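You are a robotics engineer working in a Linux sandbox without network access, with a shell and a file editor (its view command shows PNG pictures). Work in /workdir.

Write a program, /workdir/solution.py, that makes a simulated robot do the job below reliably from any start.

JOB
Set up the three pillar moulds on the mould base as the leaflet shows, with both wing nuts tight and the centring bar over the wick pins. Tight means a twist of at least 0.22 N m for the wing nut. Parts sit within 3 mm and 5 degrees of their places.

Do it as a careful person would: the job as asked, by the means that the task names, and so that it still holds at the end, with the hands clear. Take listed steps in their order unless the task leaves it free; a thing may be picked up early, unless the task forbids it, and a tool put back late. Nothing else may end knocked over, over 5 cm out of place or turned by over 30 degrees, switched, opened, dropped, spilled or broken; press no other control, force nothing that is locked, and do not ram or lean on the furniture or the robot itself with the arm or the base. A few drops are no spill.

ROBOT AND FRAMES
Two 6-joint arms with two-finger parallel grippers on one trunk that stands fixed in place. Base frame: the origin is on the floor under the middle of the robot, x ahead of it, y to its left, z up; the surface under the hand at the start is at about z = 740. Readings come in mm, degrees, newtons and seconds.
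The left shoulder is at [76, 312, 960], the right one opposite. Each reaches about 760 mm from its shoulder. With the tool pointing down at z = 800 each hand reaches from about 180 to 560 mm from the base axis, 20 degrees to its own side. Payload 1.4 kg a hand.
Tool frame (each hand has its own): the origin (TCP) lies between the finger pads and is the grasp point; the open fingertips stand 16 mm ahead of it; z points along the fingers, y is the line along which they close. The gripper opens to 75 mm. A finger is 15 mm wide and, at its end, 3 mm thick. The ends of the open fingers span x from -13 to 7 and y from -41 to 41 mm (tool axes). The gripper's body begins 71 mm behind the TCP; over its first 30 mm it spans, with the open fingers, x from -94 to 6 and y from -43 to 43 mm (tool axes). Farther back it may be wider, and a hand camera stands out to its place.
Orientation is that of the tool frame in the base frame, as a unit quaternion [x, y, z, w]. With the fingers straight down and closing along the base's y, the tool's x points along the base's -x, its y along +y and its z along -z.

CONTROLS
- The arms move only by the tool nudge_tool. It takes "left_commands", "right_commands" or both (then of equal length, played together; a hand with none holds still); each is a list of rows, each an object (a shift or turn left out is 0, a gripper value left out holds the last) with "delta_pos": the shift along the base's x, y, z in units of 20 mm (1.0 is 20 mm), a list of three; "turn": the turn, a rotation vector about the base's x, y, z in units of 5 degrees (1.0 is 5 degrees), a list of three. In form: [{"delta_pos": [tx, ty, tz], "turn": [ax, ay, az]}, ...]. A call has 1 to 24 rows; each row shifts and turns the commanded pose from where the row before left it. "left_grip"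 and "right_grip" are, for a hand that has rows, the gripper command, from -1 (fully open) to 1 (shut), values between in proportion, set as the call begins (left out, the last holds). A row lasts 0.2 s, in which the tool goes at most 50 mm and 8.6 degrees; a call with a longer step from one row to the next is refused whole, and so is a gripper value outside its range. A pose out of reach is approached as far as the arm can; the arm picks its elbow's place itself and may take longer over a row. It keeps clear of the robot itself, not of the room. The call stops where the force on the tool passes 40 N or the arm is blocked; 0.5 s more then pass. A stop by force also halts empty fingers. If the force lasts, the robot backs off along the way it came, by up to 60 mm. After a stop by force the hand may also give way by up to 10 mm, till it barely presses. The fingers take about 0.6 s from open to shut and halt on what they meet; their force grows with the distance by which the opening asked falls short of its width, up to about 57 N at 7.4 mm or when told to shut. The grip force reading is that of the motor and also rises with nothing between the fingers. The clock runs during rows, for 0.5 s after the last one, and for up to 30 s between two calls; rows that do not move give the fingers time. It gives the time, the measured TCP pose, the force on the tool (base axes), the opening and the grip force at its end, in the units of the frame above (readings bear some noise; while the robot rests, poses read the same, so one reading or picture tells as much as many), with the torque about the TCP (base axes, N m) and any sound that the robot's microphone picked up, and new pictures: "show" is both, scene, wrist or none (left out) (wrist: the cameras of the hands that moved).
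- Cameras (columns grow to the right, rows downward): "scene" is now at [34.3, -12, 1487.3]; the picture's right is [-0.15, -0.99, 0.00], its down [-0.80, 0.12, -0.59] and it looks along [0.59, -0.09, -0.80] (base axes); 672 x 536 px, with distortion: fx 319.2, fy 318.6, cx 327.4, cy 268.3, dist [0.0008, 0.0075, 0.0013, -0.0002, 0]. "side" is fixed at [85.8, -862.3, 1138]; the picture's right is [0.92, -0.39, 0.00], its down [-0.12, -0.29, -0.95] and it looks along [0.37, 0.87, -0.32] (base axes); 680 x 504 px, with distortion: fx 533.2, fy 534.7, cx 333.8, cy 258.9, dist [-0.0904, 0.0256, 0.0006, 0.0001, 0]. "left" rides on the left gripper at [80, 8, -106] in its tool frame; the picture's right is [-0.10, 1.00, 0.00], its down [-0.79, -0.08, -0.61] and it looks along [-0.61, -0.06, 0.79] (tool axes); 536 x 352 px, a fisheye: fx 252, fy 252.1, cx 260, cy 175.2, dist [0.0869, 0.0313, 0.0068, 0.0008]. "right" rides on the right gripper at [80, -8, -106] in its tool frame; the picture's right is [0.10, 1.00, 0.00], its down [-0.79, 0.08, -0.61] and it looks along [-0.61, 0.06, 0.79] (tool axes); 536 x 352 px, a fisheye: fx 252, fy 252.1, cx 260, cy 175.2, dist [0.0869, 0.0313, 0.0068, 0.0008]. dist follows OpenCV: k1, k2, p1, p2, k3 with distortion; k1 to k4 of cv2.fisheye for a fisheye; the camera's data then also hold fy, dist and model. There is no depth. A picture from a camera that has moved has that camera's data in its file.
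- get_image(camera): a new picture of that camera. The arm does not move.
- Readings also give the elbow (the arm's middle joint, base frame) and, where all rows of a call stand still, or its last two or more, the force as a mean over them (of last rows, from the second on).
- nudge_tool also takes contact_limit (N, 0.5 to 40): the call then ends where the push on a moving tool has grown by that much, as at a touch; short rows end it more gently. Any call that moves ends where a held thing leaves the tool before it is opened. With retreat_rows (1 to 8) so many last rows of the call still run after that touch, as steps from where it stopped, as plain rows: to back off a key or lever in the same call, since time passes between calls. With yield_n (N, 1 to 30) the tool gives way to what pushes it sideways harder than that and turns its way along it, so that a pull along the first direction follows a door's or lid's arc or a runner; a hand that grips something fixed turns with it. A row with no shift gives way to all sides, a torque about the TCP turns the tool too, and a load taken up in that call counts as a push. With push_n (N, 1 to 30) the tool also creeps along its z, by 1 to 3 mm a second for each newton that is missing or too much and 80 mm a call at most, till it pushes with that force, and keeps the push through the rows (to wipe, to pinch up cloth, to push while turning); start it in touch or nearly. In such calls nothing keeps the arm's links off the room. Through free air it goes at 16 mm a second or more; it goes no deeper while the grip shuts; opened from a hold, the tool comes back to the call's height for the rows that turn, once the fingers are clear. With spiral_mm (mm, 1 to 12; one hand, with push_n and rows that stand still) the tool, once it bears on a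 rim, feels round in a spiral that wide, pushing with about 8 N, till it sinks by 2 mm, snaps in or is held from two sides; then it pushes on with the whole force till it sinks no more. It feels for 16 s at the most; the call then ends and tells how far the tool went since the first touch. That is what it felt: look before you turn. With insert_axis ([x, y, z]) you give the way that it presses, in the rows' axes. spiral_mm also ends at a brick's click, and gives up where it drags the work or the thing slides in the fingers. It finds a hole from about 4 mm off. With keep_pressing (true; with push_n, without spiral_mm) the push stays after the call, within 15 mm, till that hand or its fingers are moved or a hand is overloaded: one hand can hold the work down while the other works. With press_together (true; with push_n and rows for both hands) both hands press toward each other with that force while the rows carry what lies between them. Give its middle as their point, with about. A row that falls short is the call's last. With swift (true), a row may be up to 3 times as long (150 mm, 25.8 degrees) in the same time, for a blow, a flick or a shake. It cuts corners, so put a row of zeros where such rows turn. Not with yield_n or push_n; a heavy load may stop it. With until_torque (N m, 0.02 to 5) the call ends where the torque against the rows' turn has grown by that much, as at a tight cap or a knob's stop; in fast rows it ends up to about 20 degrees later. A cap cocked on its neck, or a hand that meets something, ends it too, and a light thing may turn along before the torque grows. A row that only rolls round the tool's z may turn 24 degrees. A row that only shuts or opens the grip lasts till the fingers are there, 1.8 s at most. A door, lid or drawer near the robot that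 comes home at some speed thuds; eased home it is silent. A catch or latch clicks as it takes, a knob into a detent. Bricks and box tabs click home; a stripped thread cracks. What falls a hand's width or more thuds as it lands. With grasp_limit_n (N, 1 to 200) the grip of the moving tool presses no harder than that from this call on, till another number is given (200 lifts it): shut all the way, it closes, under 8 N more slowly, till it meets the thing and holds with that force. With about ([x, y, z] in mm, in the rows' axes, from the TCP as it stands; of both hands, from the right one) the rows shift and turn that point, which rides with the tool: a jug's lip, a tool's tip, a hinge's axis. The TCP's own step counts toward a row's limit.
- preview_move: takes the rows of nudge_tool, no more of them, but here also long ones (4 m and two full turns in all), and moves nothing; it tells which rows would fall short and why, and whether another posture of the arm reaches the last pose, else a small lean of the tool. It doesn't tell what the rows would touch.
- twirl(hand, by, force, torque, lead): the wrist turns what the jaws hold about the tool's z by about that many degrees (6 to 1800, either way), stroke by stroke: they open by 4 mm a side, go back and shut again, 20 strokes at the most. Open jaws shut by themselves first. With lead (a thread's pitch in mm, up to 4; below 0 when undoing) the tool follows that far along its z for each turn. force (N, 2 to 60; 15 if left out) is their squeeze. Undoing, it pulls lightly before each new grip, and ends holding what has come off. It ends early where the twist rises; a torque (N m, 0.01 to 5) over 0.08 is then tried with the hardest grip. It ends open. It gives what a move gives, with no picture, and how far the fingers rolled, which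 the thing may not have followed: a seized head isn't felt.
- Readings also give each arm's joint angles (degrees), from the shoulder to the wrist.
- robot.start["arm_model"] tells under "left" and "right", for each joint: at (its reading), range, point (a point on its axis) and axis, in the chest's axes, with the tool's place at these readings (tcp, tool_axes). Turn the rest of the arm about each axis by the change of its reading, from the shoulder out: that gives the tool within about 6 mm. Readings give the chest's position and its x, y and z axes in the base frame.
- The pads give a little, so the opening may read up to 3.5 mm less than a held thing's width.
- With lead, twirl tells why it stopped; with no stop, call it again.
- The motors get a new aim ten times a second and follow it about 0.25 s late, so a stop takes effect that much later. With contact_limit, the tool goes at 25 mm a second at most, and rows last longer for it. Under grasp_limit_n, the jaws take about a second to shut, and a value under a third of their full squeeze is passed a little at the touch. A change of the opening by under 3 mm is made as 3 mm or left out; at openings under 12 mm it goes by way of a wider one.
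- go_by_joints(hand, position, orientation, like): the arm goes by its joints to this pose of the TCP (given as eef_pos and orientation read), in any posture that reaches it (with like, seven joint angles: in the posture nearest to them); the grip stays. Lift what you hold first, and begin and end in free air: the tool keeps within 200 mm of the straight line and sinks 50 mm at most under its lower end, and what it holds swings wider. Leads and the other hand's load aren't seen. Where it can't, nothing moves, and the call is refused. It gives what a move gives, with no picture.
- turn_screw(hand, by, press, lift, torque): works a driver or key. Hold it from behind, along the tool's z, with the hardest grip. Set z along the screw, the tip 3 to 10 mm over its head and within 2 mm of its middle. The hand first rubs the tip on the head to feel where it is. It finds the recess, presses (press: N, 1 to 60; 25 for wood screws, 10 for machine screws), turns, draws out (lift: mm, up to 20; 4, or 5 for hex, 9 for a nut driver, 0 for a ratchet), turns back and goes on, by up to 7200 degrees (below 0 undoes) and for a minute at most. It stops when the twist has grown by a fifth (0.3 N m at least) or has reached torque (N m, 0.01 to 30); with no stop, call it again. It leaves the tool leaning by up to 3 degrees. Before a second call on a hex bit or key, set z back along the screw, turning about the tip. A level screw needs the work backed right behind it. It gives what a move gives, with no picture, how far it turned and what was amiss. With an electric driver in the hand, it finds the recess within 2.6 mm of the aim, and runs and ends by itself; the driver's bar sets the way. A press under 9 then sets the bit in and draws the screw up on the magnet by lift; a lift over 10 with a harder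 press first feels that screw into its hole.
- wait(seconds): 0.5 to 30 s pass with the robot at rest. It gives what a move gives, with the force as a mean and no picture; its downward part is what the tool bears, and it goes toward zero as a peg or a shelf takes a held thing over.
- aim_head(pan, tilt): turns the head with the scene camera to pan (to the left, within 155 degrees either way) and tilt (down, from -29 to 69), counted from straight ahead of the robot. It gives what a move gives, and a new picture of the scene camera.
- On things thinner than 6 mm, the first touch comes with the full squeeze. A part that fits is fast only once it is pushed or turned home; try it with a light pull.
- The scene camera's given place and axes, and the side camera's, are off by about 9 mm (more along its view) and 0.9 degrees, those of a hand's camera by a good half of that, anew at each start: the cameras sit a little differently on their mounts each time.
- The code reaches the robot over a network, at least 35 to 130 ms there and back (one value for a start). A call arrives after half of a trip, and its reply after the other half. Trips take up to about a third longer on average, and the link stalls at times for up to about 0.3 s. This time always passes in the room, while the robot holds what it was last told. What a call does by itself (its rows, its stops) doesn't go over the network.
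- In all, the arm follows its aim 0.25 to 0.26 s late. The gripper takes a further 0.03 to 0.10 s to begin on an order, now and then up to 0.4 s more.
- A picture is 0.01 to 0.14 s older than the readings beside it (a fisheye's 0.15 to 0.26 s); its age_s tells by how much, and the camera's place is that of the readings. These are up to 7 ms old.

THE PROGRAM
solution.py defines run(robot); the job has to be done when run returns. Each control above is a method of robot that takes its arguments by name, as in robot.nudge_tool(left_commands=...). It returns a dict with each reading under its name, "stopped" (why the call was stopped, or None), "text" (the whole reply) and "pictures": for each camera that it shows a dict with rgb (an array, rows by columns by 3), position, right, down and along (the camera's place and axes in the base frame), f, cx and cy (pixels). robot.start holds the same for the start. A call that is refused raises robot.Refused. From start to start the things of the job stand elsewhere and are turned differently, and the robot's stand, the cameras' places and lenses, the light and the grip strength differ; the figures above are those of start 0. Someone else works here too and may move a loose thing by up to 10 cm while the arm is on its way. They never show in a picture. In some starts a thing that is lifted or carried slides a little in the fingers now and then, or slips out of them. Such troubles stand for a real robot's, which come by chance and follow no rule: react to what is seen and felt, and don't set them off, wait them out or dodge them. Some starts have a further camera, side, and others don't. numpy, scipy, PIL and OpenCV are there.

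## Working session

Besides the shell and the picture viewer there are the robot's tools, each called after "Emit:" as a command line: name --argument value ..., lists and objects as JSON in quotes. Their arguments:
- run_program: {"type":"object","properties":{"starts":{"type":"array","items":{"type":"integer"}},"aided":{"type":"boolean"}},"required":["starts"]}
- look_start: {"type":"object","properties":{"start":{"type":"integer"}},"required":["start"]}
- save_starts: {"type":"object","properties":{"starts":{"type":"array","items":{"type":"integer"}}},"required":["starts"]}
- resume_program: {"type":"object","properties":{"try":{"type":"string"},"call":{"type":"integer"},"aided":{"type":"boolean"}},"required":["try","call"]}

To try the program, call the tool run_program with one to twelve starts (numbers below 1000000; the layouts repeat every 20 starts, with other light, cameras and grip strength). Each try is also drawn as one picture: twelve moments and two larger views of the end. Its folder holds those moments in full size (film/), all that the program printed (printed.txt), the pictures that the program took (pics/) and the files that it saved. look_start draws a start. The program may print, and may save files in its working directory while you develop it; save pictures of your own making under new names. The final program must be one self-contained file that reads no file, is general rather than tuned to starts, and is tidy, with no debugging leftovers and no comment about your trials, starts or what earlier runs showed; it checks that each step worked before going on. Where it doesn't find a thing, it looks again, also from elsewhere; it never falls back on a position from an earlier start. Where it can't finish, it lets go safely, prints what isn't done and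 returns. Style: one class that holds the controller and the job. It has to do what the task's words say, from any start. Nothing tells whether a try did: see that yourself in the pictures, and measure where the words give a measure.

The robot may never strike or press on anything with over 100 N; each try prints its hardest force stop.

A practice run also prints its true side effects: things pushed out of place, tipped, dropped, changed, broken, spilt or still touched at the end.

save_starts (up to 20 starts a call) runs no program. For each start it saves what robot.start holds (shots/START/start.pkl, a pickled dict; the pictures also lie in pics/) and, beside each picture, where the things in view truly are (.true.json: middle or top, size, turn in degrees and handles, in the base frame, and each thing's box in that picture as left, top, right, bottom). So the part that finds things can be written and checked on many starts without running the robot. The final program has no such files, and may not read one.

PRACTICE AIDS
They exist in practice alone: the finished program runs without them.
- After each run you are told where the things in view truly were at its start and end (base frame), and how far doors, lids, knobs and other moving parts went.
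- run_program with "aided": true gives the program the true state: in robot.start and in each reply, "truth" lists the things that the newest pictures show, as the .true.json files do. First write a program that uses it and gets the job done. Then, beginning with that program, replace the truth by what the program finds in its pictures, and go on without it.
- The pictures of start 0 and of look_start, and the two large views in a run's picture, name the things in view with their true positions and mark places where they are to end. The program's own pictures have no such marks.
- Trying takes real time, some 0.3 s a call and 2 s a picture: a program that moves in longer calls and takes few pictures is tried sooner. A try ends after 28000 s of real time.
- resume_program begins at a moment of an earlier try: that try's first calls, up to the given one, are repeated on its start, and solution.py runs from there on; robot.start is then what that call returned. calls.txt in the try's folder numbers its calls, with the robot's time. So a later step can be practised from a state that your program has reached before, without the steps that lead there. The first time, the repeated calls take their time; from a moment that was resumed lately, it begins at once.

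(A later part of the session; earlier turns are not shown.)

```bash
cd /workdir && cat src/ctl.py
```

```text
from shapes import *
#--
ERROR_SPREAD = np.array([[5, 5, 12, .8, .8, .8], [.7, .7, .7, 2.5, 2, 2.5], [.1, .04, .04, .25, .3, .3], [8, 8, 3, .5, .4, .1]])
PLAY = np.array([.1, 0, 0, 0, 0, .07])
FRICTION = np.array([.11, .3, .18, .22, .22, .19])
FOLDED = [-28, 123, 82, 90]
BACK = 45.


class Setback(Exception):
    """A step has not worked."""


class Moulds:
    def __init__(self, robot):
        self.robot, self.now = robot, robot.start
        self.arms = self.left, self.right = [make_arm(robot.start, side) for side in ('left', 'right')]
        for arm in self.arms:
            arm.given = inv(reading(self.now, arm.side)) @ make_view(robot.start['pictures'][arm.side]).T
            arm.q, arm.play, arm.lag = np.array(self.now[arm.side + '_joint angles'])[JOINTS], np.zeros(6), np.zeros(6)
            arm.opening, arm.held, arm.sights, arm.marks = 75., None, [], []
            set_errors(arm, np.zeros((4, 6)))
        self.errors = np.zeros(52)
        self.base, self.plate, self.bar = make_base(), make_plate(), make_bar()
        self.boards = [make_board('seal board', ((80, 106), (-95, 95), (9, 31))),
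                       make_board('clamp board', *[((x - 3.8, x + 3.8), (-106, 2), (9, 18)) for x in (-60.4, 60.4)])]
        self.seals, self.pins, self.tubes = ([make(size) for size in SIZES] for make in (make_seal, make_pin, make_tube))
        self.nuts = [make_nut(x) for x in (-POST, POST)]
        self.parts = [*self.seals, *self.pins, *self.tubes, self.plate, *self.nuts, self.bar]
        self.things = [self.base, *self.boards, *self.parts]

    # Moving

    def call(self, name, **arguments):
        self.now = getattr(self.robot, name)(**arguments)
        for arm in self.arms:
            q = np.array(self.now[arm.side + '_joint angles'])[JOINTS]
            arm.q, arm.play = q, np.clip(arm.play + arm.q - q, -PLAY, PLAY)
        return self.now['stopped'] or ('out of reach' if 'out of reach' in self.now['text'] else None)

    def pose(self, arm):
        """Where the tool truly is."""
        return carried(arm, arm.q, arm.play) @ inv(forward(arm, arm.q)) @ reading(self.now, arm.side)

    def follow(self, arm, path, rest=2, **options):
        """Lead the tool from where it is through the poses; gives why it was stopped, if it was."""
        q = joints(arm, np.r_[[self.pose(arm)], path])
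        aims, lag = [forward(arm, q[0])], arm.lag
        for before, after in zip(q, q[1:]):
            lag = np.clip(lag + 3 * (after - before), -FRICTION, FRICTION)
            aims += list(between(aims[-1], forward(arm, after + lag - arm.lag), 49, 8.5))
        steps = [gap(B, A) for A, B in zip(aims, aims[1:])] + [np.zeros(6)] * rest
        arm.lag = np.zeros(6)
        for first in range(0, len(steps), 24):
            rows = [{'delta_pos': (d[:3] / 20).tolist(), 'turn': (d[3:] / 5).tolist()} for d in steps[first:first + 24]]
            stopped = self.call('nudge_tool', **{arm.side + '_commands': rows}, **options)
            if arm.held and self.now[arm.side + '_opening'] < arm.held.width - 3:
                raise Setback('it slipped out of the fingers')
            if stopped:
                return stopped
        arm.lag = np.clip(lag + q[-1] - joints(arm, self.pose(arm)), -FRICTION, FRICTION)

    def line(self, arm, T, step=8., **options):
        return self.follow(arm, between(self.pose(arm), T, step, step / 2), **options)

    def settle(self, arm, T, within=1., tries=4, point=(0, 0, 0)):
        """Go to a pose near by, and make up for the joints' softness till the tool's point is there."""
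        for _ in range(tries):
            at = self.pose(arm)
            if np.linalg.norm((put(T, point) - put(at, point)) * [1, 1, .5]) < within and np.linalg.norm(gap(T, at)[3:]) < 1:
                break
            self.line(arm, T)

    def grip(self, arm, opening, force=200):
        arm.opening = float(round(opening))
        self.call('nudge_tool', **{arm.side + '_commands': [{}], arm.side + '_grip': 1 - arm.opening / 37.5}, grasp_limit_n=force)
        return self.now[arm.side + '_opening']

    def clearance(self, arm, poses, opening=None, skip=None):
        """The least distance of the hand, and of what it holds, from the things around, for each pose."""
        balls = hand_balls(arm.opening if opening is None else opening)
        if arm.held:
            skip = arm.held.part
            edges = put(arm.held.T, np.concatenate([s.edges[::5, :3] for s in skip.shape if s.sign > 0]))
            balls = np.r_[balls, np.insert(edges[::1 + len(edges) // 150], 3, 1, axis=1)]
        P = np.einsum('nij,mj->nmi', poses[:, :3, :3], balls[:, :3]) + poses[:, None, :3, 3]
        motor = [[*(arm.wrist + (arm.points[4] - arm.wrist) * k), 1] for k in (1, 1.7)]
        P = np.concatenate([P, (links(arm, inverse(arm, poses))[3] @ np.transpose(motor))[:, :3].swapaxes(1, 2)], 1)
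        radius = np.r_[balls[:, 3], 40, 40]
        return self.least_gap(P, radius, skip)

    def least_gap(self, P, radius, skip):
        """The least distance from the things for each row of balls."""
        least = (P[..., 2] - TABLE - radius).min(1)
        middle = P.mean(1)
        size = np.linalg.norm(P - middle[:, None], axis=2).max(1)
        for thing in self.things:
            if thing.T is not None and thing is not skip:
                near = distance(thing, middle) < size + np.minimum(least, 60) + np.max(radius)
                if near.any():
                    least[near] = np.minimum(least[near], (distance(thing, P[near]) - radius).min(1))
        return least

    def raised(self, arm, T, rise):
        """The posture with the tool that much higher, drawn toward the shoulder as far as its reach needs."""
        inward = unit((arm.points[0] - T[:3, 3]) * [1, 1, 0])
        q = joints(arm, frames(T[:3, 3] + Z * rise + np.outer(np.arange(0, 200, 10), inward), T[:3, :3]))
        fine = np.flatnonzero(room(arm, q) > min(2, room(arm, joints(arm, T)) - .1))
        return q[fine[0]] if len(fine) else joints(arm, T)

    def travel(self, arm, T, margin=20.):
        """Go to a pose by the lowest way that keeps clear of the things."""
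        best, ends = None, (self.pose(arm), T)
        for height in (0, 830, 870, 910, 950, 990, 1030, 1070):
            stations = [joints(arm, ends[0]), *(self.raised(arm, E, max(0, height - E[2, 3])) for E in ends), joints(arm, T)]
            q = np.concatenate([np.linspace(a, b, 41) for a, b in zip(stations, stations[1:])])
            path = carried(arm, q)
            effort = np.maximum(np.linalg.norm(np.diff(path[:, :3, 3], axis=0), axis=1) / 38,
                                np.linalg.norm(turn_of(path[1:, :3, :3] @ path[:-1, :3, :3].swapaxes(1, 2)), axis=1) / 7)
            effort = np.r_[0, effort.cumsum()] + 1e-9 * np.arange(len(q))

            def sampled(n):
                return carried(arm, np.transpose([np.interp(np.linspace(0, effort[-1], n), effort, j) for j in q.T]))
            path = sampled(int(effort[-1] * 3) + 3)
            free = self.clearance(arm, path)
            away = np.linalg.norm(path[:, None, :3, 3] - path[[0, -1], :3, 3], axis=2) * .3
            spare = (free - np.minimum(margin, (free[[0, -1]] + away - 1).min(1))).min()
            if best is None or spare > best[0]:
                best = spare, sampled(int(effort[-1]) + 2)[1:]
            if spare >= 0:
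                break
        return self.follow(arm, best[1], rest=3)

    def park(self, arm):
        self.travel(arm, carried(arm, np.array([0 if arm is self.left else -60, *FOLDED, 0.])))

    def fold(self, arm):
        """Draw the hand in toward its shoulder, so that it swings clear of the furniture at the side."""
        self.follow(arm, carried(arm, np.linspace(arm.q, [arm.q[0], *FOLDED, arm.q[5]], 7)[1:]), rest=0)

    # Seeing

    def look(self, arm):
        v = make_view(self.robot.get_image(camera=arm.side)['pictures'][arm.side])
        v.tool = self.pose(arm)
        v.T = v.tool @ arm.mount
        return v

    def vantages(self, arm, target, ranges, margin, count):
        """Tool poses that look at a point from a spread of postures."""
        azimuth = angle(Z, X, target - arm.points[0])
        side, tilt, roll, stand = spread((-50, -25, 0, 25, 50), (0, 15, 30, 45, 60), range(-135, 136, 45), ranges)
        R = pointing(azimuth + side, tilt, roll)
        poses = frames(target - R[:, :, 2] * stand[:, None], R)
        q = joints(arm, poses)
        fine = (room(arm, q) > 6) & (poses[:, :3, :3] @ arm.mount[:3, 3] @ Z > 20)
        fine[fine] = self.clearance(arm, poses[fine]) > margin
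        poses, q = poses[fine], q[fine] * [2, .5, .5, 1, 1.5, .6]
        chosen = [np.argmin(tilt[fine] + abs(roll[fine]) + abs(side[fine]))] if fine.any() else []
        while 0 < len(chosen) < min(count, len(q)):
            chosen.append(np.linalg.norm(q[:, None] - q[chosen], axis=2).min(1).argmax())
        return poses[chosen[:1] + sorted(chosen[1:], key=lambda i: q[i, 5])]

    def adjust(self, guess):
        """Fit the arms' errors and the base's place to all sights of the base and of the fingers."""
        def misses(x):
            self.base.T = moved(guess, np.r_[x[:3], 0, 0, x[3]])
            out = [x[:4] / [20, 20, .3, 5]]
            for arm, errors in zip(self.arms, x[4:].reshape(2, 4, 6)):
                set_errors(arm, errors)
                out.append((errors / ERROR_SPREAD).ravel())
                if arm.sights:
                    tools = carried(arm, np.array([s.q for s in arm.sights]), np.array([s.play for s in arm.sights]))
                    out += [s.weight @ gap(T @ s.rest @ arm.mount @ s.base, self.base.T) for s, T in zip(arm.sights, tools)]
                out += [((lens(m.view, put(inv(arm.mount), m.P)) - m.uv) * m.normal).sum(1) * m.weight for m in arm.marks]
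            return np.concatenate(out)
        self.errors = least_squares(misses, self.errors, loss='soft_l1', f_scale=2, max_nfev=6).x
        return misses(self.errors)

    def sight_base(self, arm, reach):
        v = self.look(arm)
        T = slide(v, self.base.shape, self.base.T, reach, turns=(-4, 0, 4), scales=(.93, .97, 1.02))
        found = fit([v], self.base.shape, T, [20] * 3 + [5] * 3, reaches=(6, 5, 3, 2, 2))
        if found.score > .5 and found.seen > 300:
            doubt = 4 * np.linalg.inv(found.info) + np.diag([.4, .4, .4, .12, .12, .15]) ** 2
            arm.sights.append(Bag(q=arm.q, play=arm.play, rest=inv(forward(arm, arm.q)) @ reading(self.now, arm.side),
                                  base=inv(v.T) @ found.T, weight=np.linalg.cholesky(np.linalg.inv(doubt)).T))
        return v

    def mark_fingers(self, arm, v, opening, reach):
        """Where the view shows the edges of the fingers."""
        corners = np.array([(6.5, 17.5, -36), (6.5, 7.05, -11), (6.5, 2.2, 16), (6.5, 0, 16), (-7.6, 0, 16), (-20.8, 0, 0),
                            (-34.7, 0, -24)]) + Y * (opening / 2 + .5)
        P, along = np.concatenate([
            [np.linspace(a, b, 2 * n + 1)[1::2], np.tile(unit(b - a), (n, 1))]
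            for i, n in ((0, 14), (1, 10), (2, 3), (4, 9), (5, 10)) for a, b in (corners[i:i + 2], corners[i:i + 2] * [1, -1, 1])], 1)
        uv = lens(v, put(inv(arm.mount), P))
        normal = unit((lens(v, put(inv(arm.mount), P + along / 10)) - uv)[:, ::-1] * [1, -1])
        offset, weight = match(v, Bag(uv=uv, normal=normal, line=np.zeros(len(P), bool), tint=None), reach)
        return Bag(view=v, P=P, uv=uv + normal * offset[:, None], normal=normal, weight=weight * 2 / reach)

    def calibrate(self):
        """Look at the base from many postures of each arm, and learn how the arms and cameras truly sit."""
        guess = self.base.T
        for arm in self.arms:
            far = np.linalg.norm(guess[:2, 3] - arm.points[0, :2]) > 600
            views = []
            for T in self.vantages(arm, guess[:3, 3] + 40 * Z, (130, 170, 220) if far else (100, 130, 170), 40, 12):
                self.travel(arm, T, 35)
                views.append(self.sight_base(arm, 45 if len(arm.sights) < 2 else 15))
                self.adjust(guess)
            fingers = make_view({**self.robot.start['pictures'][arm.side],
                                 'rgb': np.percentile([v.rgb for v in views], 75, axis=0).astype(np.uint8)})
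            for reach in (10, 6, 4, 2, 2):
                arm.marks = [self.mark_fingers(arm, fingers, 75, reach)]
                self.adjust(guess)
            self.park(arm)
```

```bash
cd /workdir && cat src/job.py; cat devtail.py; cat mk.py; cat s1.py
```

```text
from ctl import *
#--
    def around(self, thing):
        """The shapes and poses of the things that may hide a part of this one."""
        return [(t.shape, t.T) for t in self.things
                if t is not thing and t.T is not None and t.shape and distance(t, thing.T[None, :3, 3])[0] < 150]

    def move_base(self, T):
        self.base.T = T
        for part in self.parts:
            if part.seat is not None:
                part.T = T @ part.seat

    def refit(self, thing, views, reach, doubt, slack=.01):
        others = self.around(thing)
        T = slide(views[-1], thing.shape, thing.T, reach, others)
        return fit(views, thing.shape, T, doubt, others, prior=thing.T, slack=slack)

    def check_base(self, v):
        found = self.refit(self.base, [v], 9, [2, 2, 1, .3, .3, .5])
        if found.score > .4:
            self.move_base(found.T)

    def check_hold(self, arm, v):
        """See how the held part sits in the fingers."""
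        held = arm.held
        lever = np.eye(6)
        lever[:3, 3:] = np.radians(np.cross(np.eye(3), held.first[:3, 3] - held.pad)).T
        doubt = lever @ np.diag([1.2, .3, 1.2, .7, 1.5, .7]) ** 2 @ lever.T
        held.part.T = v.tool @ held.T
        others = [(shape, inv(v.tool) @ T) for shape, T in self.around(held.part)]
        found = fit([Bag(**{**vars(v), 'T': arm.mount})], held.part.shape, held.T, doubt, others, (8, 5, 3, 2, 2), held.first)
        if found.score > .4:
            held.T = found.T
        held.part.T = v.tool @ held.T

    # Planning

    def options(self, arm, part, T, rise):
        """For each grasp of the part at T, how awkward its best tool pose is, and how the part is turned for it."""
        places = T @ part.same
        poses = places[:, None] @ np.array([g.T for g in part.grasps])
        ways = np.array([poses, poses @ frame(-BACK * Z), frame(rise * Z) @ poses])
        q = joints(arm, ways)
        spare = room(arm, q).min(0)
        widths = np.array([g.width for g in part.grasps])
        free = np.zeros(spare.shape)
        for width in set(widths):
            fine = (spare > 1) & (widths == width)
            if fine.any():
                free[fine] = np.minimum(*(self.clearance(arm, way[fine], min(75, width + 14), part) for way in ways[:2]))
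        cost = np.where(free > 0, 12 / np.maximum(spare, 1) + 6 / (abs(free) + .5) + (q[0, ..., 5] / 150) ** 2, np.inf)
        if (free > 0).any():
            foot = (places[:, None, :3, 3] + 12 * Z + 0 * poses[..., :3, 3])[free > 0]
            sight = np.linspace((poses @ arm.mount)[free > 0][:, :3, 3], foot, 30, axis=1)[:, :-3]
            cost[free > 0] += np.interp(self.least_gap(sight, 0, part), [0, 12], [4, 0])
        return cost.min(0) + [g.cost / 2 for g in part.grasps], places[cost.argmin(0)]

    def best_move(self, part, starts, ends):
        """The cheapest arm and grasp, from the options of both arms at the start and at the end."""
        cost = np.array([a[0] + b[0] for a, b in zip(starts, ends)])
        i, k = np.unravel_index(cost.argmin(), cost.shape)
        return Bag(cost=cost[i, k], arm=self.arms[i], grasp=part.grasps[k], start=starts[i][1][k], end=ends[i][1][k])

    def spots(self, part):
        """Free, level places between the part and the base, where it can be stood for another grasp."""
        ends = np.array([board.T[:3, 3] for board in self.boards])
        x, y = spread(ends[:, 0].mean() + np.arange(-100, 131, 23), np.arange(ends[1, 1] - 85, ends[0, 1] + 86, 23))
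        P = np.c_[x, y, 0 * x + TABLE]
        r = part.blocks[0, 3]
        fine = np.ones(len(P), bool)
        for board in self.boards:
            inside = (np.array([130, 110]) - abs(put(inv(board.T), P)[:, :2])).min(1)
            P[inside > 0, 2] = BOARD
            fine &= abs(inside) > r + 8
        for thing in self.things:
            if thing is not part and thing.T is not None:
                fine &= distance(thing, P + Z * 17) > (16 if thing.kind == 'board' else r + 30)
        P = P[fine]
        P = P[np.argsort(np.linalg.norm(P - part.T[:3, 3], axis=1) + np.linalg.norm(P - self.base.T[:3, 3], axis=1))]
        chosen = []
        for p in P:
            if len(chosen) < 16 and all(np.linalg.norm(p - c) > 55 for c in chosen):
                chosen.append(p)
        return [frame(p) for p in chosen]

    def plan(self, part):
        """The next move of a part: straight to its seat if that is easy, else to a spot from which it is."""
        starts = [self.options(arm, part, part.T, 30) for arm in self.arms]
        homes = [self.options(arm, part, self.base.T @ part.home, part.rise) for arm in self.arms]
        best = self.best_move(part, starts, homes)
        best.final = True
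        if best.cost > 9 and part.kind != 'pin':
            for spot in self.spots(part):
                stops = [self.options(arm, part, spot, 30) for arm in self.arms]
                move = self.best_move(part, starts, stops)
                move.cost, move.final = move.cost + self.best_move(part, stops, homes).cost + 1, False
                best = min(best, move, key=lambda m: m.cost)
        if best.cost == np.inf:
            raise Setback('no grasp is in reach')
        return best

    # Handling

    def pick(self, move, part):
        arm, g = move.arm, move.grasp
        part.T, part.seat = move.start, None
        self.grip(arm, min(75, g.width + 16))
        self.travel(arm, part.T @ g.T @ frame(-BACK * Z))
        found = self.refit(part, [self.look(arm)], 14, [6, 6, 2, 2, 2, 2])
        if found.score < .4:
            raise Setback('it is not where it was')
        part.T = found.T
        for back in (22, 8, 0):
            self.line(arm, part.T @ g.T @ frame(-back * Z), 8)
        self.settle(arm, part.T @ g.T, .8, 2, g.pad)
        width = self.grip(arm, 0, part.force)
        if not -5 < width - g.width < 3:
            raise Setback('the fingers did not close on it')
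        at = self.pose(arm)
        d = gap(inv(at) @ part.T @ g.T, frame()) * [1, 0, 1, 0, 1, 0]
        first = moved(frame(), d) @ inv(g.T)
        arm.held = Bag(part=part, T=first, first=first, pad=g.pad, width=width)
        self.line(arm, frame(30 * Z) @ at, 6)

    def release(self, arm):
        held, arm.held = arm.held, None
        held.part.T = self.pose(arm) @ held.T
        self.grip(arm, min(75, held.width + 12))
        self.line(arm, self.pose(arm) @ frame(-BACK * Z), 10)

    def set_down(self, arm, T):
        held = arm.held
        self.travel(arm, frame(25 * Z) @ T @ inv(held.T))
        self.check_hold(arm, self.look(arm))
        for height in (12, 4, -5):
            self.line(arm, frame(height * Z) @ T @ inv(held.T), 3)
        self.release(arm)

    def seat(self, arm, T):
        held, part = arm.held, arm.held.part
        seat = inv(self.base.T) @ T

        def aim(height):
            return frame(height * Z) @ self.base.T @ seat @ inv(held.T)

        def miss():
            return gap(self.pose(arm) @ held.T, self.base.T @ seat)
        self.travel(arm, aim(part.rise + 8), 15)
        for height in (part.rise + 4, part.mouth + 3):
            self.settle(arm, aim(height), 1, 2, held.T[:3, 3])
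            v = self.look(arm)
            self.check_hold(arm, v)
            self.check_base(v)
        for off in self.offsets:
            self.settle(arm, frame(off) @ aim(part.mouth + 2.5), .6, 4, held.T[:3, 3])
            self.note('hover', miss())
            self.line(arm, frame(off) @ aim(part.mouth - 4), 1.5)
            self.note('down', miss(), self.now[arm.side + '_force'])
            v = self.look(arm)
        while miss()[2] > 3.5:
            before = miss()[2]
            self.line(arm, aim(max(before - 5, -1)), 2)
            self.note('on', miss(), self.now[arm.side + '_force'])
            if before - miss()[2] < 1:
                break
        self.line(arm, aim(-3), 2)
        self.note('end', miss(), self.now[arm.side + '_force'])
        v = self.look(arm)
        self.check_hold(arm, v)
        self.check_base(v)
        self.note('seen', miss())
        self.release(arm)
        found = self.refit(part, [self.look(arm)], 6, [2, 2, 1, 2, 2, 2])
        self.note('after', gap(found.T, self.base.T @ seat), found.score)
        part.seat = seat
        self.move_base(self.base.T)

    def inspect(self, part):
        arm = min(self.arms, key=lambda a: np.linalg.norm(a.points[0] - part.T[:3, 3]))
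        self.clear_for(arm)
        views = []
        for T in self.vantages(arm, put(part.T, part.shape[0].centre), (80, 110, 140), 20, 2):
            self.travel(arm, T)
            views.append(self.look(arm))
        part.T = self.refit(part, views, 12, [6, 6, 2, 8, 8, 8], 1.).T

    def clear_for(self, arm):
        other = self.left if arm is self.right else self.right
        if abs(other.q[1:5] - FOLDED).max() > 10:
            self.park(other)

    def install(self, part):
        for _ in range(3):
            self.inspect(part)
            move = self.plan(part)
            self.clear_for(move.arm)
            self.pick(move, part)
            if move.final:
                return self.seat(move.arm, move.end)
            self.set_down(move.arm, move.end)
import pickle, base64, time as _time, traceback
np.set_printoptions(precision=1, suppress=True, linewidth=200)
LOG, FITS, PICS = [], [], []
_fit = fit
def fit(views, shape, T, doubt, others=(), reaches=(5, 3, 2, 2), prior=None, **k):
    k['reaches'] = reaches
    if prior is not None: k['prior'] = prior
    f = _fit(views, shape, T, doubt, others, **k)
    m = Dev.me
    name = next((t.name for t in m.things if t.shape is shape), '?')
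    FITS.append(dict(name=name, views=[(getattr(v,'n',-1), getattr(v,'side',''), v.T) for v in views], T0=k.get('prior', T), T1=T, T=f.T, score=f.score, seen=f.seen, doubt=doubt, k=k,
                     others=[(next((t.name for t in m.things if t.shape is s), '?'), at) for s, at in others]))
    LOG.append(f"   fit#{len(FITS)-1} {name} pic{[getattr(v,'n',-1) for v in views]} score {f.score:.2f} seen {f.seen:.0f} d {gap(f.T, k.get('prior', T))}")
    return f
class Spy:
    def __init__(s, robot): s.r, s.start, s.Refused, s.n, s.last = robot, robot.start, robot.Refused, 0, None
    def __getattr__(s, name):
        def f(**k):
            r = getattr(s.r, name)(**k); s.n += 1; s.last = r
            side = k.get('hand') or k.get('camera') or ('left' if 'left_commands' in k else 'right')
            if name != 'get_image' and side in ('left', 'right'):
                LOG.append(f"{s.n} {r['time']} {name[:5]} {side[0]} n{len(k.get(side+'_commands',[]))} { {a:b for a,b in k.items() if 'commands' not in a} or ''} {np.array(r[side+'_eef_pos'])} F{np.array(r[side+'_force'])} o{r[side+'_opening']} {r['stopped'] or ''}"
                           + ''.join(' | ' + l for l in r['text'].split('\n') if not l.startswith(('time','left_','right_','chest','head pan','left joints','right joints'))))
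            return r
        return f
def truth_pose(t, h):
    R = turn(Z * t['yaw'])
    if t['tilt'] > 45 and 'tube' in t['name']: R = R @ turn(Y * t['tilt'])
    return frame(t['centre'], R) @ frame(-Z * h / 2)
class Dev(Moulds):
    offsets = [(0, 0, 0)]
    def __init__(self, robot):
        Dev.me = self; super().__init__(Spy(robot))
    def note(self, *a): LOG.append('>> ' + ' '.join(str(x) for x in a))
    def look(self, arm):
        v = super().look(arm); v.n, v.side = self.robot.n, arm.side; PICS.append(v.n)
        self.truth = self.robot.last.get('truth'); return v
    def plan(self, part):
        m = self.last_move = super().plan(part); self.note('PLAN', part.name, m.arm.side, 'cost %.1f' % m.cost, 'final', m.final, 'grasp', next(i for i, g in enumerate(part.grasps) if g is m.grasp), m.start[:3, 3], m.end[:3, 3]); return m
    def from_truth(self, truth):
        by = lambda n: [t for t in truth if t['name'] == n]
        self.base.T = truth_pose(by('mould base')[0], 116)
        pins = sorted(by('wick pin'), key=lambda t: t['centre'][1]); P = np.array([t['centre'] for t in pins], float)
        yaw = angle(Z, Y, P[-1] - P[0]); self.boards[0].T = frame([*P.mean(0)[:2], 740], turn(Z * yaw)) @ frame(-91.5 * X)
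        pl = by('clamp plate')[0]; self.plate.T = truth_pose(pl, 6); self.boards[1].T = frame([*pl['centre'][:2], 740], turn(Z * pl['yaw'])) @ frame(26 * Y)
        for p, t in zip(self.pins, pins): p.T = truth_pose(t, 126)
        for n, s, u in zip(SIZES, self.seals, self.tubes):
            s.T = truth_pose(by(n + ' seal')[0], 13); u.T = truth_pose(by(n + ' mould tube')[0], 80)
        self.bar.T = truth_pose(by('centring bar')[0], 12)
        for p, t in zip(self.nuts, by('wing nut')): p.T = truth_pose(t, 20)
        px, py = P.mean(0)[:2]
        self.things += [make_thing('wall', None, [block((0, 200), (-600, 600), (0, 300))], T=frame([px + 110, 0, 740], turn(Y * 15))),
                        make_thing('wall', None, [block((-200, 150), (-500, 500), (800, 890)), block((-200, px - 150), (py + 350, 1200), (700, 1500))], T=frame())]
    def state(self):
        return pickle.dumps(dict(n=self.robot.n, errors=self.errors, things=[(t.T, t.seat, None if t.shape else t.blocks) for t in self.things],
                                 arms=[{k: v for k, v in vars(a).items() if k not in ('marks', 'sights', 'held')} for a in self.arms]))
    def restore(self, blob):
        s = pickle.loads(base64.b64decode(blob)); self.robot.n, self.errors = s['n'], s['errors']
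        for i, (T, seat, blocks) in enumerate(s['things']):
            if i >= len(self.things): self.things.append(make_thing('wall', None, blocks))
            self.things[i].T, self.things[i].seat = T, seat
        for a, d in zip(self.arms, s['arms']): vars(a).update(d)
    def mark(self, label):
        self.call('wait', seconds=.5); LOG.append(f'== MARK {label} call {self.robot.n}'); open(f'state{self.robot.n}.pkl', 'wb').write(self.state())
def run(robot):
    t0 = _time.time()
    if STATE:
        s = pickle.loads(base64.b64decode(STATE)); robot.start = {**pickle.loads(base64.b64decode(START)), **{k: v for k, v in robot.start.items() if k != 'pictures'}}
        for p in robot.start['pictures'].values(): p['rgb'] = np.full((352, 536, 3), 100, np.uint8)
    open('start.pkl', 'wb').write(pickle.dumps({**robot.start, 'truth': None, 'pictures': {c: {k: v for k, v in p.items() if k != 'rgb'} for c, p in robot.start['pictures'].items()}}))
    m = Dev(robot)
    if STATE: m.restore(STATE)
    try:
        script(m)
    except Exception:
        print(traceback.format_exc()[-700:])
    open('log.txt', 'w').write('\n'.join(LOG) + '\n'); pickle.dump(FITS, open('fits.pkl', 'wb')); pickle.dump(PICS, open('picnums.pkl', 'wb'))
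    print('calls', m.robot.n, 'real', round(_time.time() - t0))
# mk.py script.py [run call]
import sys,base64
def body(f):
    t=open(f).read(); return (t.split('#--\n',1)[1] if '#--\n' in t else t).strip('\n')
main='\n\n\n'.join(body('src/'+f+'.py') for f in ('vis','kin','shapes','ctl'))+'\n\n'+body('src/job.py')
st='STATE = START = None'
if len(sys.argv)>2:
    b=lambda f:base64.b64encode(open(f'runs/{sys.argv[2]}/{f}.pkl','rb').read()).decode()
    st=f"STATE = '{b('state'+sys.argv[3])}'\nSTART = '{b('start')}'"
open('solution.py','w').write(main+'\n\n\n'+st+'\n'+body('devtail.py')+'\n'+body(sys.argv[1])+'\n')
def script(m):
    if not STATE:
        m.fold(m.left)
        for a in m.arms: m.park(a)
        m.call('aim_head', pan=-8, tilt=58); m.from_truth(m.now['truth'])
        m.calibrate(); m.note(m.errors[:4], '\n', m.errors[4:].reshape(2, 24))
    for p in m.seals + m.pins[:1]:
        if p.seat is None:
            m.mark(p.name); m.install(p)
```

```bash
cd /workdir && ls runs runs/018_start1 runs/018_start1/pics | head -80; cat s5.py; cat s4.py; cat fv.py; cat fake.py; cat t_plan.py; nproc; free -g
```

```text
runs:
002_start0
003_start18
003_start5
004_start5
005_start5
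006_start0
007_start19
008_start1
008_start14
008_start5
008_start9
009_start12
009_start16
009_start7
009_start9
010_start12
011_start12
011_start16
011_start29
011_start7
012_start1
013_start1
014_start1
015_start1
015_start14
015_start3
016_start1
017_start1
018_start1

runs/018_start1:
calls.txt
film
film.png
fits.pkl
log.txt
picnums.pkl
pics
printed.txt
solution.py
start.pkl

runs/018_start1/pics:
359_right.json
359_right.png
361_right.json
361_right.png
363_right.json
363_right.png
365_right.json
365_right.png
368_right.json
368_right.png
370_right.json
370_right.png
372_right.json
372_right.png
374_right.json
374_right.png
376_right.json
376_right.png
380_right.json
380_right.png
388_right.json
388_right.png
390_right.json
390_right.png
392_right.json
392_right.png
394_right.json
394_right.png
397_right.json
397_right.png
399_right.json
399_right.png
401_right.json
401_right.png
403_right.json
403_right.png
def script(m):
    a=m.right; m.clear_for(a)
    for p in m.pins[1::-1]:
        p.T=m.base.T@p.home@frame(9*Z); p.grasps=[grasp(Z*100,10,4)]
        c,pl=m.options(a,p,p.T,10); G=pl[0]@p.grasps[0].T
        m.grip(a,25); m.travel(a,G@frame(-45*Z)); m.line(a,G); m.settle(a,G,.6); m.grip(a,0); z0=m.pose(a)[:3,3]
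        for i in range(9):
            m.call('nudge_tool',right_commands=[{'delta_pos':[0,0,-.075]}]*2+[{}]*3)
            m.look(a); t=min((t for t in m.truth if t['name']=='wick pin'),key=lambda t:np.linalg.norm(t['centre']-p.T[:3,3]))
            print(m.pose(a)[:3,3]-z0,m.now['right_force'],t['centre'],t['tilt'])
        m.line(a,frame(2*Z)@m.pose(a)); m.grip(a,25); m.line(a,m.pose(a)@frame(-45*Z)); m.look(a)
        print([(t['centre'],t['tilt']) for t in m.truth if t['name']=='wick pin'])
def script(m):
    m.base.T=m.base.T
    for p in m.seals: p.seat=p.seat@frame(1.5*Z)
    m.move_base(m.base.T)
    m.offsets=[(2,0,0),(-2,0,0),(0,2,0),(0,-2,0),(1,0,0),(-1,0,0),(0,1,0),(0,-1,0),(0,0,0)]
    m.install(m.pins[0]); m.offsets=[(0,0,0)]
    for p in m.pins[1:]+m.tubes[:1]:
        m.mark(p.name); m.install(p)
# fv.py run cols size fitindex... [w=whole picture] : overlays of logged fits (green = fitted, yellow = prior)
import sys,glob,re,os; sys.path.insert(0,'src'); from dev import *
import importlib.util
def load_run(run, src=None):
    spec=importlib.util.spec_from_file_location('S',src or f'runs/{run}/solution.py'); S=importlib.util.module_from_spec(spec); spec.loader.exec_module(S)
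    F=pickle.load(open(f'runs/{run}/fits.pkl','rb')); st=pickle.load(open(f'runs/{run}/start.pkl','rb'))
    calls=[int(l.split()[0]) for l in open(f'runs/{run}/calls.txt') if l.strip().endswith('get_image') or 'get_image' in l]
    fs=sorted((f for f in glob.glob(f'runs/{run}/pics/*.png') if not os.path.basename(f).startswith('000') and 'scene' not in f and 'side' not in f),key=lambda f:int(os.path.basename(f).split('_')[0]))
    files=dict(zip(calls[::-1],fs[::-1]))
    if os.path.exists(f'runs/{run}/picnums.pkl'): files=dict(zip(pickle.load(open(f'runs/{run}/picnums.pkl','rb'))[::-1],fs[::-1]))
    for p in st['pictures'].values(): p['rgb']=np.full((352,536,3),100,np.uint8)
    m=S.Moulds(Bag(start=st))
    def view(n,side,T):
        v=S.make_view({**st['pictures'][side],'rgb':cv2.imread(files[n])[...,::-1].copy()}); v.T=T; return v
    return S,m,F,view
if __name__=='__main__':
    S,m,F,view=load_run(sys.argv[1]); shape=lambda n:next(t.shape for t in m.things if t.name==n); ims=[]
    for a in sys.argv[4:]:
        f=F[int(a.rstrip('wpn'))]
        for n,side,T in f['views']:
            v=view(n,side,T); ot=[(shape(k),at) for k,at in f['others'] if k!='?']
            it=[(shape(f['name']),f['T'],ot)]+([(shape(f['name']),f['T0'],ot)] if 'p' in a else [])
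            if 'n' in a:
                uv=outline(v,*it[0]).uv; ims.append(draw(v,[],crop=[*((uv.min(0)+uv.max(0))/2),max(np.ptp(uv,axis=0))/2+12],size=int(sys.argv[3]),text=a))
            else: ims.append(draw(v,it,crop=None if 'w' in a else True,size=int(sys.argv[3]),s=int(sys.argv[3])/536,text=f"{a} {f['score']:.2f}"))
    grid(ims,int(sys.argv[2]))
# kinematic stand-in to catch plain bugs offline
import pickle,json,sys,numpy as np,importlib,time,os,base64
import solution as S
class Fake:
    class Refused(Exception): pass
    def __init__(s,i):
        s.start=pickle.load(open(f'/workdir/shots/{i}/start.pkl','rb')); s.now=dict(s.start)
        t=json.load(open(f'/workdir/shots/{i}/pics/000_scene.true.json')); s.now['truth']=s.start['truth']=t if isinstance(t,list) else t['things']
        s.a={h:S.make_arm(s.start,h) for h in('left','right')}; s.T={h:S.reading(s.start,h) for h in s.a}; s.n=0
    def nudge_tool(s,**k):
        s.now=dict(s.now); s.n+=1
        for h in s.a:
            rows=k.get(h+'_commands',[]); assert len(rows)<=24
            for r in rows:
                d=np.r_[np.array(r.get('delta_pos',[0,0,0]))*20,np.array(r.get('turn',[0,0,0]))*5]
                assert np.linalg.norm(d[:3])<50 and np.linalg.norm(d[3:])<8.6,d
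                s.T[h]=S.moved(s.T[h],d); q=S.inverse(s.a[h],s.T[h])
                if S.room(s.a[h],q)<-8: print('limit',q.round())
                s.now[h+'_joint angles']=list(np.insert(q,2,0))
            s.now[h+'_eef_pos']=s.T[h][:3,3]; s.now[h+'_orientation']=S.Rotation.from_matrix(s.T[h][:3,:3]).as_quat()
            if h+'_grip' in k:
                assert -1<=k[h+'_grip']<=1
                o=(1-k[h+'_grip'])*37.5; s.now[h+'_opening']=o if o>0 else getattr(getattr(S.Dev.me,'last_move',None),'grasp',S.Bag(width=0)).width
        return s.now
    def aim_head(s,**k): return s.now
    def wait(s,**k): return s.now
    def twirl(s,**k): return s.now
    def get_image(s,camera): return s.now
if __name__=='__main__':
    real=S._fit
    def f(views,shape,T,*a,**k):
        r=real(views,shape,T,*a,**k); r.T=k.get('prior',T); r.score=.9; r.seen=999; return r
    S._fit=f; os.makedirs('tmp/fake',exist_ok=True); os.chdir('tmp/fake')
    t=time.time(); f=Fake(int(sys.argv[1])); S.run(f)
import solution as S, pickle, json, sys, time, numpy as np
from fake import Fake
for i in range(20):
    f=Fake(i); m=S.Dev(f)
    tr={}
    for cam in('scene','side','left','right'):
        try:
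            for t in json.load(open(f'shots/{i}/pics/000_{cam}.true.json'))['things']: tr[t['name'],tuple(t['centre'])]=t
        except FileNotFoundError: pass
    try: m.from_truth(list(tr.values()))
    except Exception as e: print(i,'no truth',e); continue
    out=[]; t0=time.time()
    for p in m.parts:
        if p.kind=='seal': p.T=p.T+np.diag([0,0,0,0]); p.T[2,3]=749
        if p.kind=='nut': p.T[2,3]=max(p.T[2,3],749)
        if p.kind=='bar': p.T[2,3]=max(p.T[2,3],749)
    for p in m.parts:
        try:
            mv=m.plan(p); tilt=np.degrees(np.arccos(-mv.grasp.T[2,2]))
            out.append(f"{p.kind[:2]}:{mv.arm.side[0]}{mv.cost:.0f}{'' if mv.final else '*'}/{tilt:.0f}")
        except S.Setback: out.append(p.kind[:2]+':XXX')
        p.seat=p.home; m.move_base(m.base.T)
    print(i,' '.join(out),round(time.time()-t0))
2
               total        used        free      shared  buff/cache   available
Mem:               3           0           3           0           0           3
Swap:              0           0           0
```

View /workdir/start0/pics/000_scene.png

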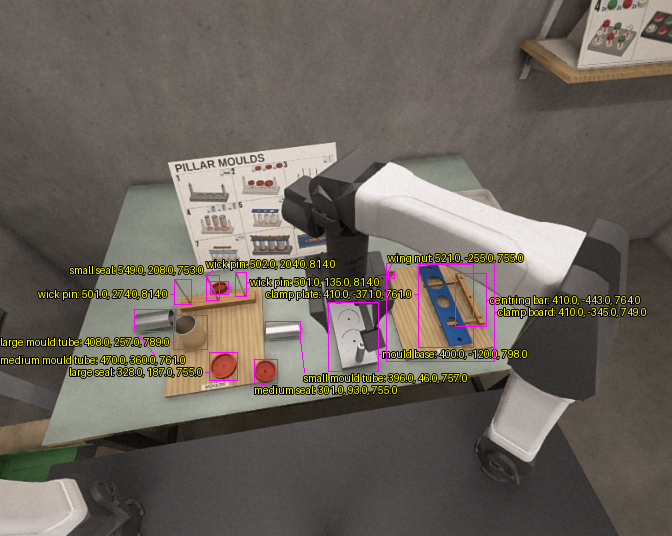

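```bash
cd /workdir && cat layouts.txt | head -120; cat t_list2.py
```

```text
== start 0 ['left', 'right', 'scene', 'side']
  black bag          [140.0, 815.0, 949.0] None yaw None tilt None None
  centring bar       [410.0, -443.0, 764.0] [152.0, 16.0, 12.0] yaw -1.0 tilt 0 [758.0, 770.0]
  clamp board        [410.0, -345.0, 749.0] [220.0, 260.0, 18.0] yaw -90.0 tilt 0 [740.0, 758.0]
  clamp plate        [410.0, -371.0, 761.0] [236.0, 56.0, 6.0] yaw 0.0 tilt 0 [758.0, 764.0]
  large mould tube   [408.0, 257.0, 789.0] [49.0, 49.0, 80.0] yaw -85.0 tilt 0 [749.0, 829.0]
  large seal         [328.0, 187.0, 755.0] [57.0, 57.0, 13.0] yaw 122.0 tilt 0 [749.0, 762.0]
  medium mould tube  [470.0, 360.0, 761.0] [41.0, 41.0, 80.0] yaw -179.0 tilt 90 [740.0, 781.0]
  medium seal        [301.0, 93.0, 755.0] [49.0, 49.0, 13.0] yaw -111.0 tilt 22 [737.0, 773.0]
  mould base         [400.0, -120.0, 798.0] [240.0, 84.0, 116.0] yaw -178.0 tilt 0 [740.0, 856.0]
  small mould tube   [396.0, 46.0, 757.0] [33.0, 33.0, 80.0] yaw -2.0 tilt 90 [733.0, 780.0]
  small seal         [549.0, 208.0, 753.0] [41.0, 41.0, 13.0] yaw -70.0 tilt 19 [738.0, 768.0]
  wick pin           [501.0, 135.0, 814.0] [4.0, 4.0, 126.0] yaw -90.0 tilt 1 [751.0, 877.0]
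  wick pin           [501.0, 274.0, 814.0] [4.0, 4.0, 126.0] yaw -90.0 tilt 1 [751.0, 877.0]
  wick pin           [502.0, 204.0, 814.0] [4.0, 4.0, 126.0] yaw -90.0 tilt 1 [751.0, 877.0]
  wing nut           [423.0, -222.0, 748.0] [39.0, 15.0, 20.0] yaw 66.0 tilt 92 [735.0, 761.0]
  wing nut           [521.0, -255.0, 755.0] [39.0, 15.0, 20.0] yaw 103.0 tilt 116 [744.0, 766.0]
== start 1 ['left', 'right', 'scene', 'side']
  black bag          [140.0, 766.0, 949.0] None yaw None tilt None None
  centring bar       [390.0, -549.0, 746.0] [152.0, 16.0, 12.0] yaw -169.0 tilt 0 [740.0, 752.0]
  clamp board        [410.0, -395.0, 749.0] [220.0, 260.0, 18.0] yaw -90.0 tilt 0 [740.0, 758.0]
  clamp plate        [410.0, -421.0, 761.0] [236.0, 56.0, 6.0] yaw 0.0 tilt 0 [758.0, 764.0]
  large mould tube   [474.0, 181.0, 789.0] [49.0, 49.0, 80.0] yaw 33.0 tilt 0 [749.0, 829.0]
  large seal         [311.0, 246.0, 755.0] [57.0, 57.0, 13.0] yaw 29.0 tilt 0 [749.0, 762.0]
  medium mould tube  [381.0, 174.0, 789.0] [41.0, 41.0, 80.0] yaw 97.0 tilt 0 [749.0, 829.0]
  medium seal        [338.0, 63.0, 755.0] [49.0, 49.0, 13.0] yaw 87.0 tilt 0 [749.0, 762.0]
  mould base         [382.0, -100.0, 798.0] [240.0, 84.0, 116.0] yaw 148.0 tilt 0 [740.0, 856.0]
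  small mould tube   [485.0, 94.0, 789.0] [33.0, 33.0, 80.0] yaw -42.0 tilt 0 [749.0, 829.0]
  small seal         [303.0, 169.0, 753.0] [41.0, 41.0, 13.0] yaw 103.0 tilt 19 [739.0, 766.0]
  wick pin           [530.0, 248.0, 814.0] [4.0, 4.0, 126.0] yaw -87.0 tilt 1 [751.0, 877.0]
  wick pin           [534.0, 178.0, 814.0] [4.0, 4.0, 126.0] yaw -87.0 tilt 1 [751.0, 877.0]
  wick pin           [537.0, 109.0, 814.0] [4.0, 4.0, 126.0] yaw -87.0 tilt 1 [751.0, 877.0]
  wing nut           [311.0, -320.0, 755.0] [39.0, 15.0, 20.0] yaw 90.0 tilt 116 [744.0, 766.0]
  wing nut           [401.0, -361.0, 755.0] [39.0, 15.0, 20.0] yaw -157.0 tilt 116 [744.0, 766.0]
== start 2 ['left', 'right', 'scene', 'side']
  black bag          [190.0, 766.0, 949.0] None yaw None tilt None None
  candle pack        [-90.0, 660.0, 989.0] [80.0, 75.0, 17.0] yaw 1.0 tilt 0 [981.0, 998.0]
  centring bar       [463.0, -561.0, 751.0] [152.0, 16.0, 12.0] yaw 87.0 tilt 4 [740.0, 762.0]
  clamp plate        [463.0, -415.0, 761.0] [236.0, 56.0, 6.0] yaw 1.0 tilt 0 [758.0, 764.0]
  large mould tube   [528.0, 168.0, 789.0] [49.0, 49.0, 80.0] yaw -113.0 tilt 0 [749.0, 829.0]
  large seal         [417.0, 268.0, 755.0] [57.0, 57.0, 13.0] yaw 134.0 tilt 0 [749.0, 762.0]
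  medium mould tube  [526.0, 252.0, 789.0] [41.0, 41.0, 80.0] yaw -80.0 tilt 0 [749.0, 829.0]
  medium seal        [486.0, 59.0, 755.0] [49.0, 49.0, 13.0] yaw 59.0 tilt 0 [749.0, 762.0]
  mould base         [405.0, -63.0, 798.0] [240.0, 84.0, 116.0] yaw 175.0 tilt 0 [740.0, 856.0]
  small mould tube   [410.0, 168.0, 789.0] [33.0, 33.0, 80.0] yaw 95.0 tilt 0 [749.0, 829.0]
  small seal         [604.0, 41.0, 753.0] [41.0, 41.0, 13.0] yaw 16.0 tilt 20 [738.0, 768.0]
  wick pin           [562.0, 82.0, 814.0] [4.0, 4.0, 126.0] yaw -97.0 tilt 1 [751.0, 877.0]
  wick pin           [571.0, 151.0, 814.0] [4.0, 4.0, 126.0] yaw -97.0 tilt 1 [751.0, 877.0]
  wick pin           [579.0, 220.0, 814.0] [4.0, 4.0, 126.0] yaw -97.0 tilt 1 [751.0, 877.0]
  wing nut           [405.0, -272.0, 749.0] [39.0, 15.0, 20.0] yaw 4.0 tilt 80 [740.0, 758.0]
  wing nut           [538.0, -348.0, 755.0] [39.0, 15.0, 20.0] yaw -99.0 tilt 116 [744.0, 766.0]
== start 3 ['left', 'right', 'scene', 'side']
  black bag          [240.0, 716.0, 949.0] None yaw None tilt None None
  candle pack        [-40.0, 610.0, 989.0] [80.0, 75.0, 17.0] yaw 1.0 tilt 0 [981.0, 998.0]
  centring bar       [516.0, -635.0, 746.0] [152.0, 16.0, 12.0] yaw 30.0 tilt 0 [740.0, 752.0]
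  clamp plate        [510.0, -471.0, 761.0] [236.0, 56.0, 6.0] yaw 0.0 tilt 0 [758.0, 764.0]
  large mould tube   [571.0, 123.0, 789.0] [49.0, 49.0, 80.0] yaw 7.0 tilt 0 [749.0, 829.0]
  large seal         [387.0, 195.0, 755.0] [57.0, 57.0, 13.0] yaw -50.0 tilt 0 [749.0, 762.0]
  medium mould tube  [553.0, 270.0, 761.0] [41.0, 41.0, 80.0] yaw -3.0 tilt 90 [731.0, 790.0]
  medium seal        [478.0, 5.0, 755.0] [49.0, 49.0, 13.0] yaw -159.0 tilt 0 [749.0, 762.0]
  mould base         [484.0, -177.0, 798.0] [240.0, 84.0, 116.0] yaw 148.0 tilt 0 [740.0, 856.0]
  small mould tube   [481.0, 79.0, 789.0] [33.0, 33.0, 80.0] yaw -6.0 tilt 0 [749.0, 829.0]
  small seal         [423.0, 101.0, 755.0] [41.0, 41.0, 13.0] yaw -7.0 tilt 0 [749.0, 762.0]
  wick pin           [607.0, 179.0, 814.0] [4.0, 4.0, 126.0] yaw -86.0 tilt 1 [751.0, 877.0]
  wick pin           [612.0, 109.0, 814.0] [4.0, 4.0, 126.0] yaw -86.0 tilt 1 [751.0, 877.0]
  wick pin           [616.0, 40.0, 814.0] [4.0, 4.0, 126.0] yaw -86.0 tilt 1 [751.0, 877.0]
  wing nut           [396.0, -319.0, 746.0] [39.0, 15.0, 20.0] yaw -158.0 tilt 116 [735.0, 757.0]
  wing nut           [456.0, -396.0, 755.0] [39.0, 15.0, 20.0] yaw 33.0 tilt 116 [744.0, 766.0]
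== start 4 ['left', 'right', 'scene', 'side']
  black bag          [140.0, 766.0, 949.0] None yaw None tilt None None
  centring bar       [357.0, -512.0, 753.0] [152.0, 16.0, 12.0] yaw 20.0 tilt 13 [740.0, 767.0]
  clamp board        [410.0, -395.0, 749.0] [220.0, 260.0, 18.0] yaw -90.0 tilt 0 [740.0, 758.0]
  clamp plate        [410.0, -421.0, 761.0] [236.0, 56.0, 6.0] yaw 0.0 tilt 0 [758.0, 764.0]
  large mould tube   [405.0, 136.0, 789.0] [49.0, 49.0, 80.0] yaw -8.0 tilt 0 [749.0, 829.0]
  large seal         [351.0, 247.0, 755.0] [57.0, 57.0, 13.0] yaw 37.0 tilt 0 [749.0, 762.0]
  medium mould tube  [453.0, 256.0, 789.0] [41.0, 41.0, 80.0] yaw -176.0 tilt 0 [749.0, 829.0]
  medium seal        [274.0, 54.0, 752.0] [49.0, 49.0, 13.0] yaw 109.0 tilt 14 [738.0, 766.0]
  mould base         [435.0, -111.0, 798.0] [240.0, 84.0, 116.0] yaw 39.0 tilt 0 [740.0, 856.0]
  small mould tube   [324.0, -6.0, 757.0] [33.0, 33.0, 80.0] yaw 0.0 tilt 90 [733.0, 781.0]
  small seal         [289.0, 154.0, 755.0] [41.0, 41.0, 13.0] yaw -63.0 tilt 0 [749.0, 762.0]
  wick pin           [503.0, 228.0, 814.0] [4.0, 4.0, 126.0] yaw -88.0 tilt 1 [751.0, 877.0]
  wick pin           [506.0, 158.0, 814.0] [4.0, 4.0, 126.0] yaw -88.0 tilt 1 [751.0, 877.0]
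  wick pin           [508.0, 89.0, 814.0] [4.0, 4.0, 126.0] yaw -88.0 tilt 1 [751.0, 877.0]
  wing nut           [313.0, -278.0, 749.0] [39.0, 15.0, 20.0] yaw 75.0 tilt 87 [734.0, 763.0]
  wing nut           [402.0, -328.0, 755.0] [39.0, 15.0, 20.0] yaw 60.0 tilt 116 [744.0, 766.0]
== start 5 ['left', 'right', 'scene', 'side']
  black bag          [140.0, 816.0, 949.0] None yaw None tilt None None
  centring bar       [419.0, -509.0, 751.0] [152.0, 16.0, 12.0] yaw -107.0 tilt 4 [740.0, 762.0]
  clamp board        [410.0, -345.0, 749.0] [220.0, 260.0, 18.0] yaw -90.0 tilt 0 [740.0, 758.0]
  clamp plate        [410.0, -371.0, 761.0] [236.0, 56.0, 6.0] yaw 0.0 tilt 0 [758.0, 764.0]
  large mould tube   [290.0, 210.0, 789.0] [49.0, 49.0, 80.0] yaw 174.0 tilt 0 [749.0, 829.0]
  large seal         [353.0, 329.0, 752.0] [57.0, 57.0, 13.0] yaw -178.0 tilt 12 [739.0, 765.0]
  medium mould tube  [462.0, 263.0, 789.0] [41.0, 41.0, 80.0] yaw 99.0 tilt 0 [749.0, 829.0]
  medium seal        [407.0, 88.0, 754.0] [49.0, 49.0, 13.0] yaw -89.0 tilt 21 [739.0, 769.0]
  mould base         [396.0, -34.0, 798.0] [240.0, 84.0, 116.0] yaw 171.0 tilt 0 [740.0, 856.0]
  small mould tube   [582.0, 165.0, 777.0] [33.0, 33.0, 80.0] yaw 180.0 tilt 53 [739.0, 815.0]
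  small seal         [269.0, 131.0, 752.0] [41.0, 41.0, 13.0] yaw -115.0 tilt 16 [738.0, 766.0]
  wick pin           [503.0, 129.0, 814.0] [4.0, 4.0, 126.0] yaw -91.0 tilt 1 [751.0, 877.0]
  wick pin           [506.0, 199.0, 814.0] [4.0, 4.0, 126.0] yaw -91.0 tilt 1 [751.0, 877.0]
  wick pin           [507.0, 269.0, 814.0] [4.0, 4.0, 126.0] yaw -91.0 tilt 1 [751.0, 877.0]
  wing nut           [393.0, -303.0, 755.0] [39.0, 15.0, 20.0] yaw -48.0 tilt 116 [744.0, 766.0]
  wing nut           [558.0, -260.0, 750.0] [39.0, 15.0, 20.0] yaw -87.0 tilt 0 [740.0, 760.0]
== start 6 ['left', 'right', 'scene', 'side']
  black bag          [240.0, 815.0, 949.0] None yaw None tilt None None
  candle pack        [-40.0, 710.0, 989.0] [80.0, 75.0, 17.0] yaw 1.0 tilt 0 [981.0, 998.0]
  centring bar       [480.0, -490.0, 751.0] [152.0, 16.0, 12.0] yaw 34.0 tilt 6 [740.0, 762.0]
  clamp plate        [494.0, -367.0, 761.0] [236.0, 56.0, 6.0] yaw 1.0 tilt 0 [758.0, 764.0]
  large mould tube   [560.0, 218.0, 789.0] [49.0, 49.0, 80.0] yaw -63.0 tilt 0 [749.0, 829.0]
  large seal         [388.0, 251.0, 755.0] [57.0, 57.0, 13.0] yaw -114.0 tilt 0 [749.0, 762.0]
  medium mould tube  [514.0, 302.0, 789.0] [41.0, 41.0, 80.0] yaw 91.0 tilt 0 [749.0, 829.0]
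  medium seal        [456.0, 126.0, 755.0] [49.0, 49.0, 13.0] yaw -82.0 tilt 0 [749.0, 762.0]
  mould base         [517.0, -85.0, 798.0] [240.0, 84.0, 116.0] yaw 100.0 tilt 0 [740.0, 856.0]
  small mould tube   [532.0, 152.0, 789.0] [33.0, 33.0, 80.0] yaw 14.0 tilt 0 [749.0, 829.0]
  small seal         [383.0, 153.0, 752.0] [41.0, 41.0, 13.0] yaw -20.0 tilt 18 [738.0, 767.0]
  wick pin           [599.0, 289.0, 814.0] [4.0, 4.0, 126.0] yaw -82.0 tilt 1 [751.0, 877.0]
  wick pin           [609.0, 220.0, 814.0] [4.0, 4.0, 126.0] yaw -82.0 tilt 1 [751.0, 877.0]
  wick pin           [617.0, 151.0, 814.0] [4.0, 4.0, 126.0] yaw -82.0 tilt 1 [751.0, 877.0]
  wing nut           [367.0, -249.0, 754.0] [39.0, 15.0, 20.0] yaw -165.0 tilt 137 [736.0, 772.0]
  wing nut           [377.0, -303.0, 755.0] [39.0, 15.0, 20.0] yaw -64.0 tilt 116 [744.0, 766.0]
== start 7 ['left', 'right', 'scene', 'side']
import re,ast
cur=None;L={}
for l in open('layouts.txt'):
    if l.startswith('=='): cur=int(l.split()[2]); L[cur]=[]; continue
    m=re.match(r'\s+(.+?)\s+(\[.*?\]) (\[.*?\]|None) yaw (\S+) tilt (\S+)',l)
    L[cur].append((m[1],ast.literal_eval(m[2]),m[4],m[5]))
ab={'centring bar':'bar','clamp plate':'pl','large mould tube':'TL','medium mould tube':'TM','small mould tube':'TS','large seal':'sL','medium seal':'sM','small seal':'sS','mould base':'BASE','wick pin':'p','wing nut':'n'}
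for k,v in L.items():
    s=''
    for n,c,y,t in v:
        if n in ab:
            s+=' %s(%d,%d'%(ab[n],c[0],c[1])
            if ab[n] in('BASE','bar') or (float(t)>2 and ab[n][0]=='T'): s+=' y%d'%float(y)
            if float(t)>2: s+=' t%d'%float(t)
            s+=')'
    print(k,s)
```

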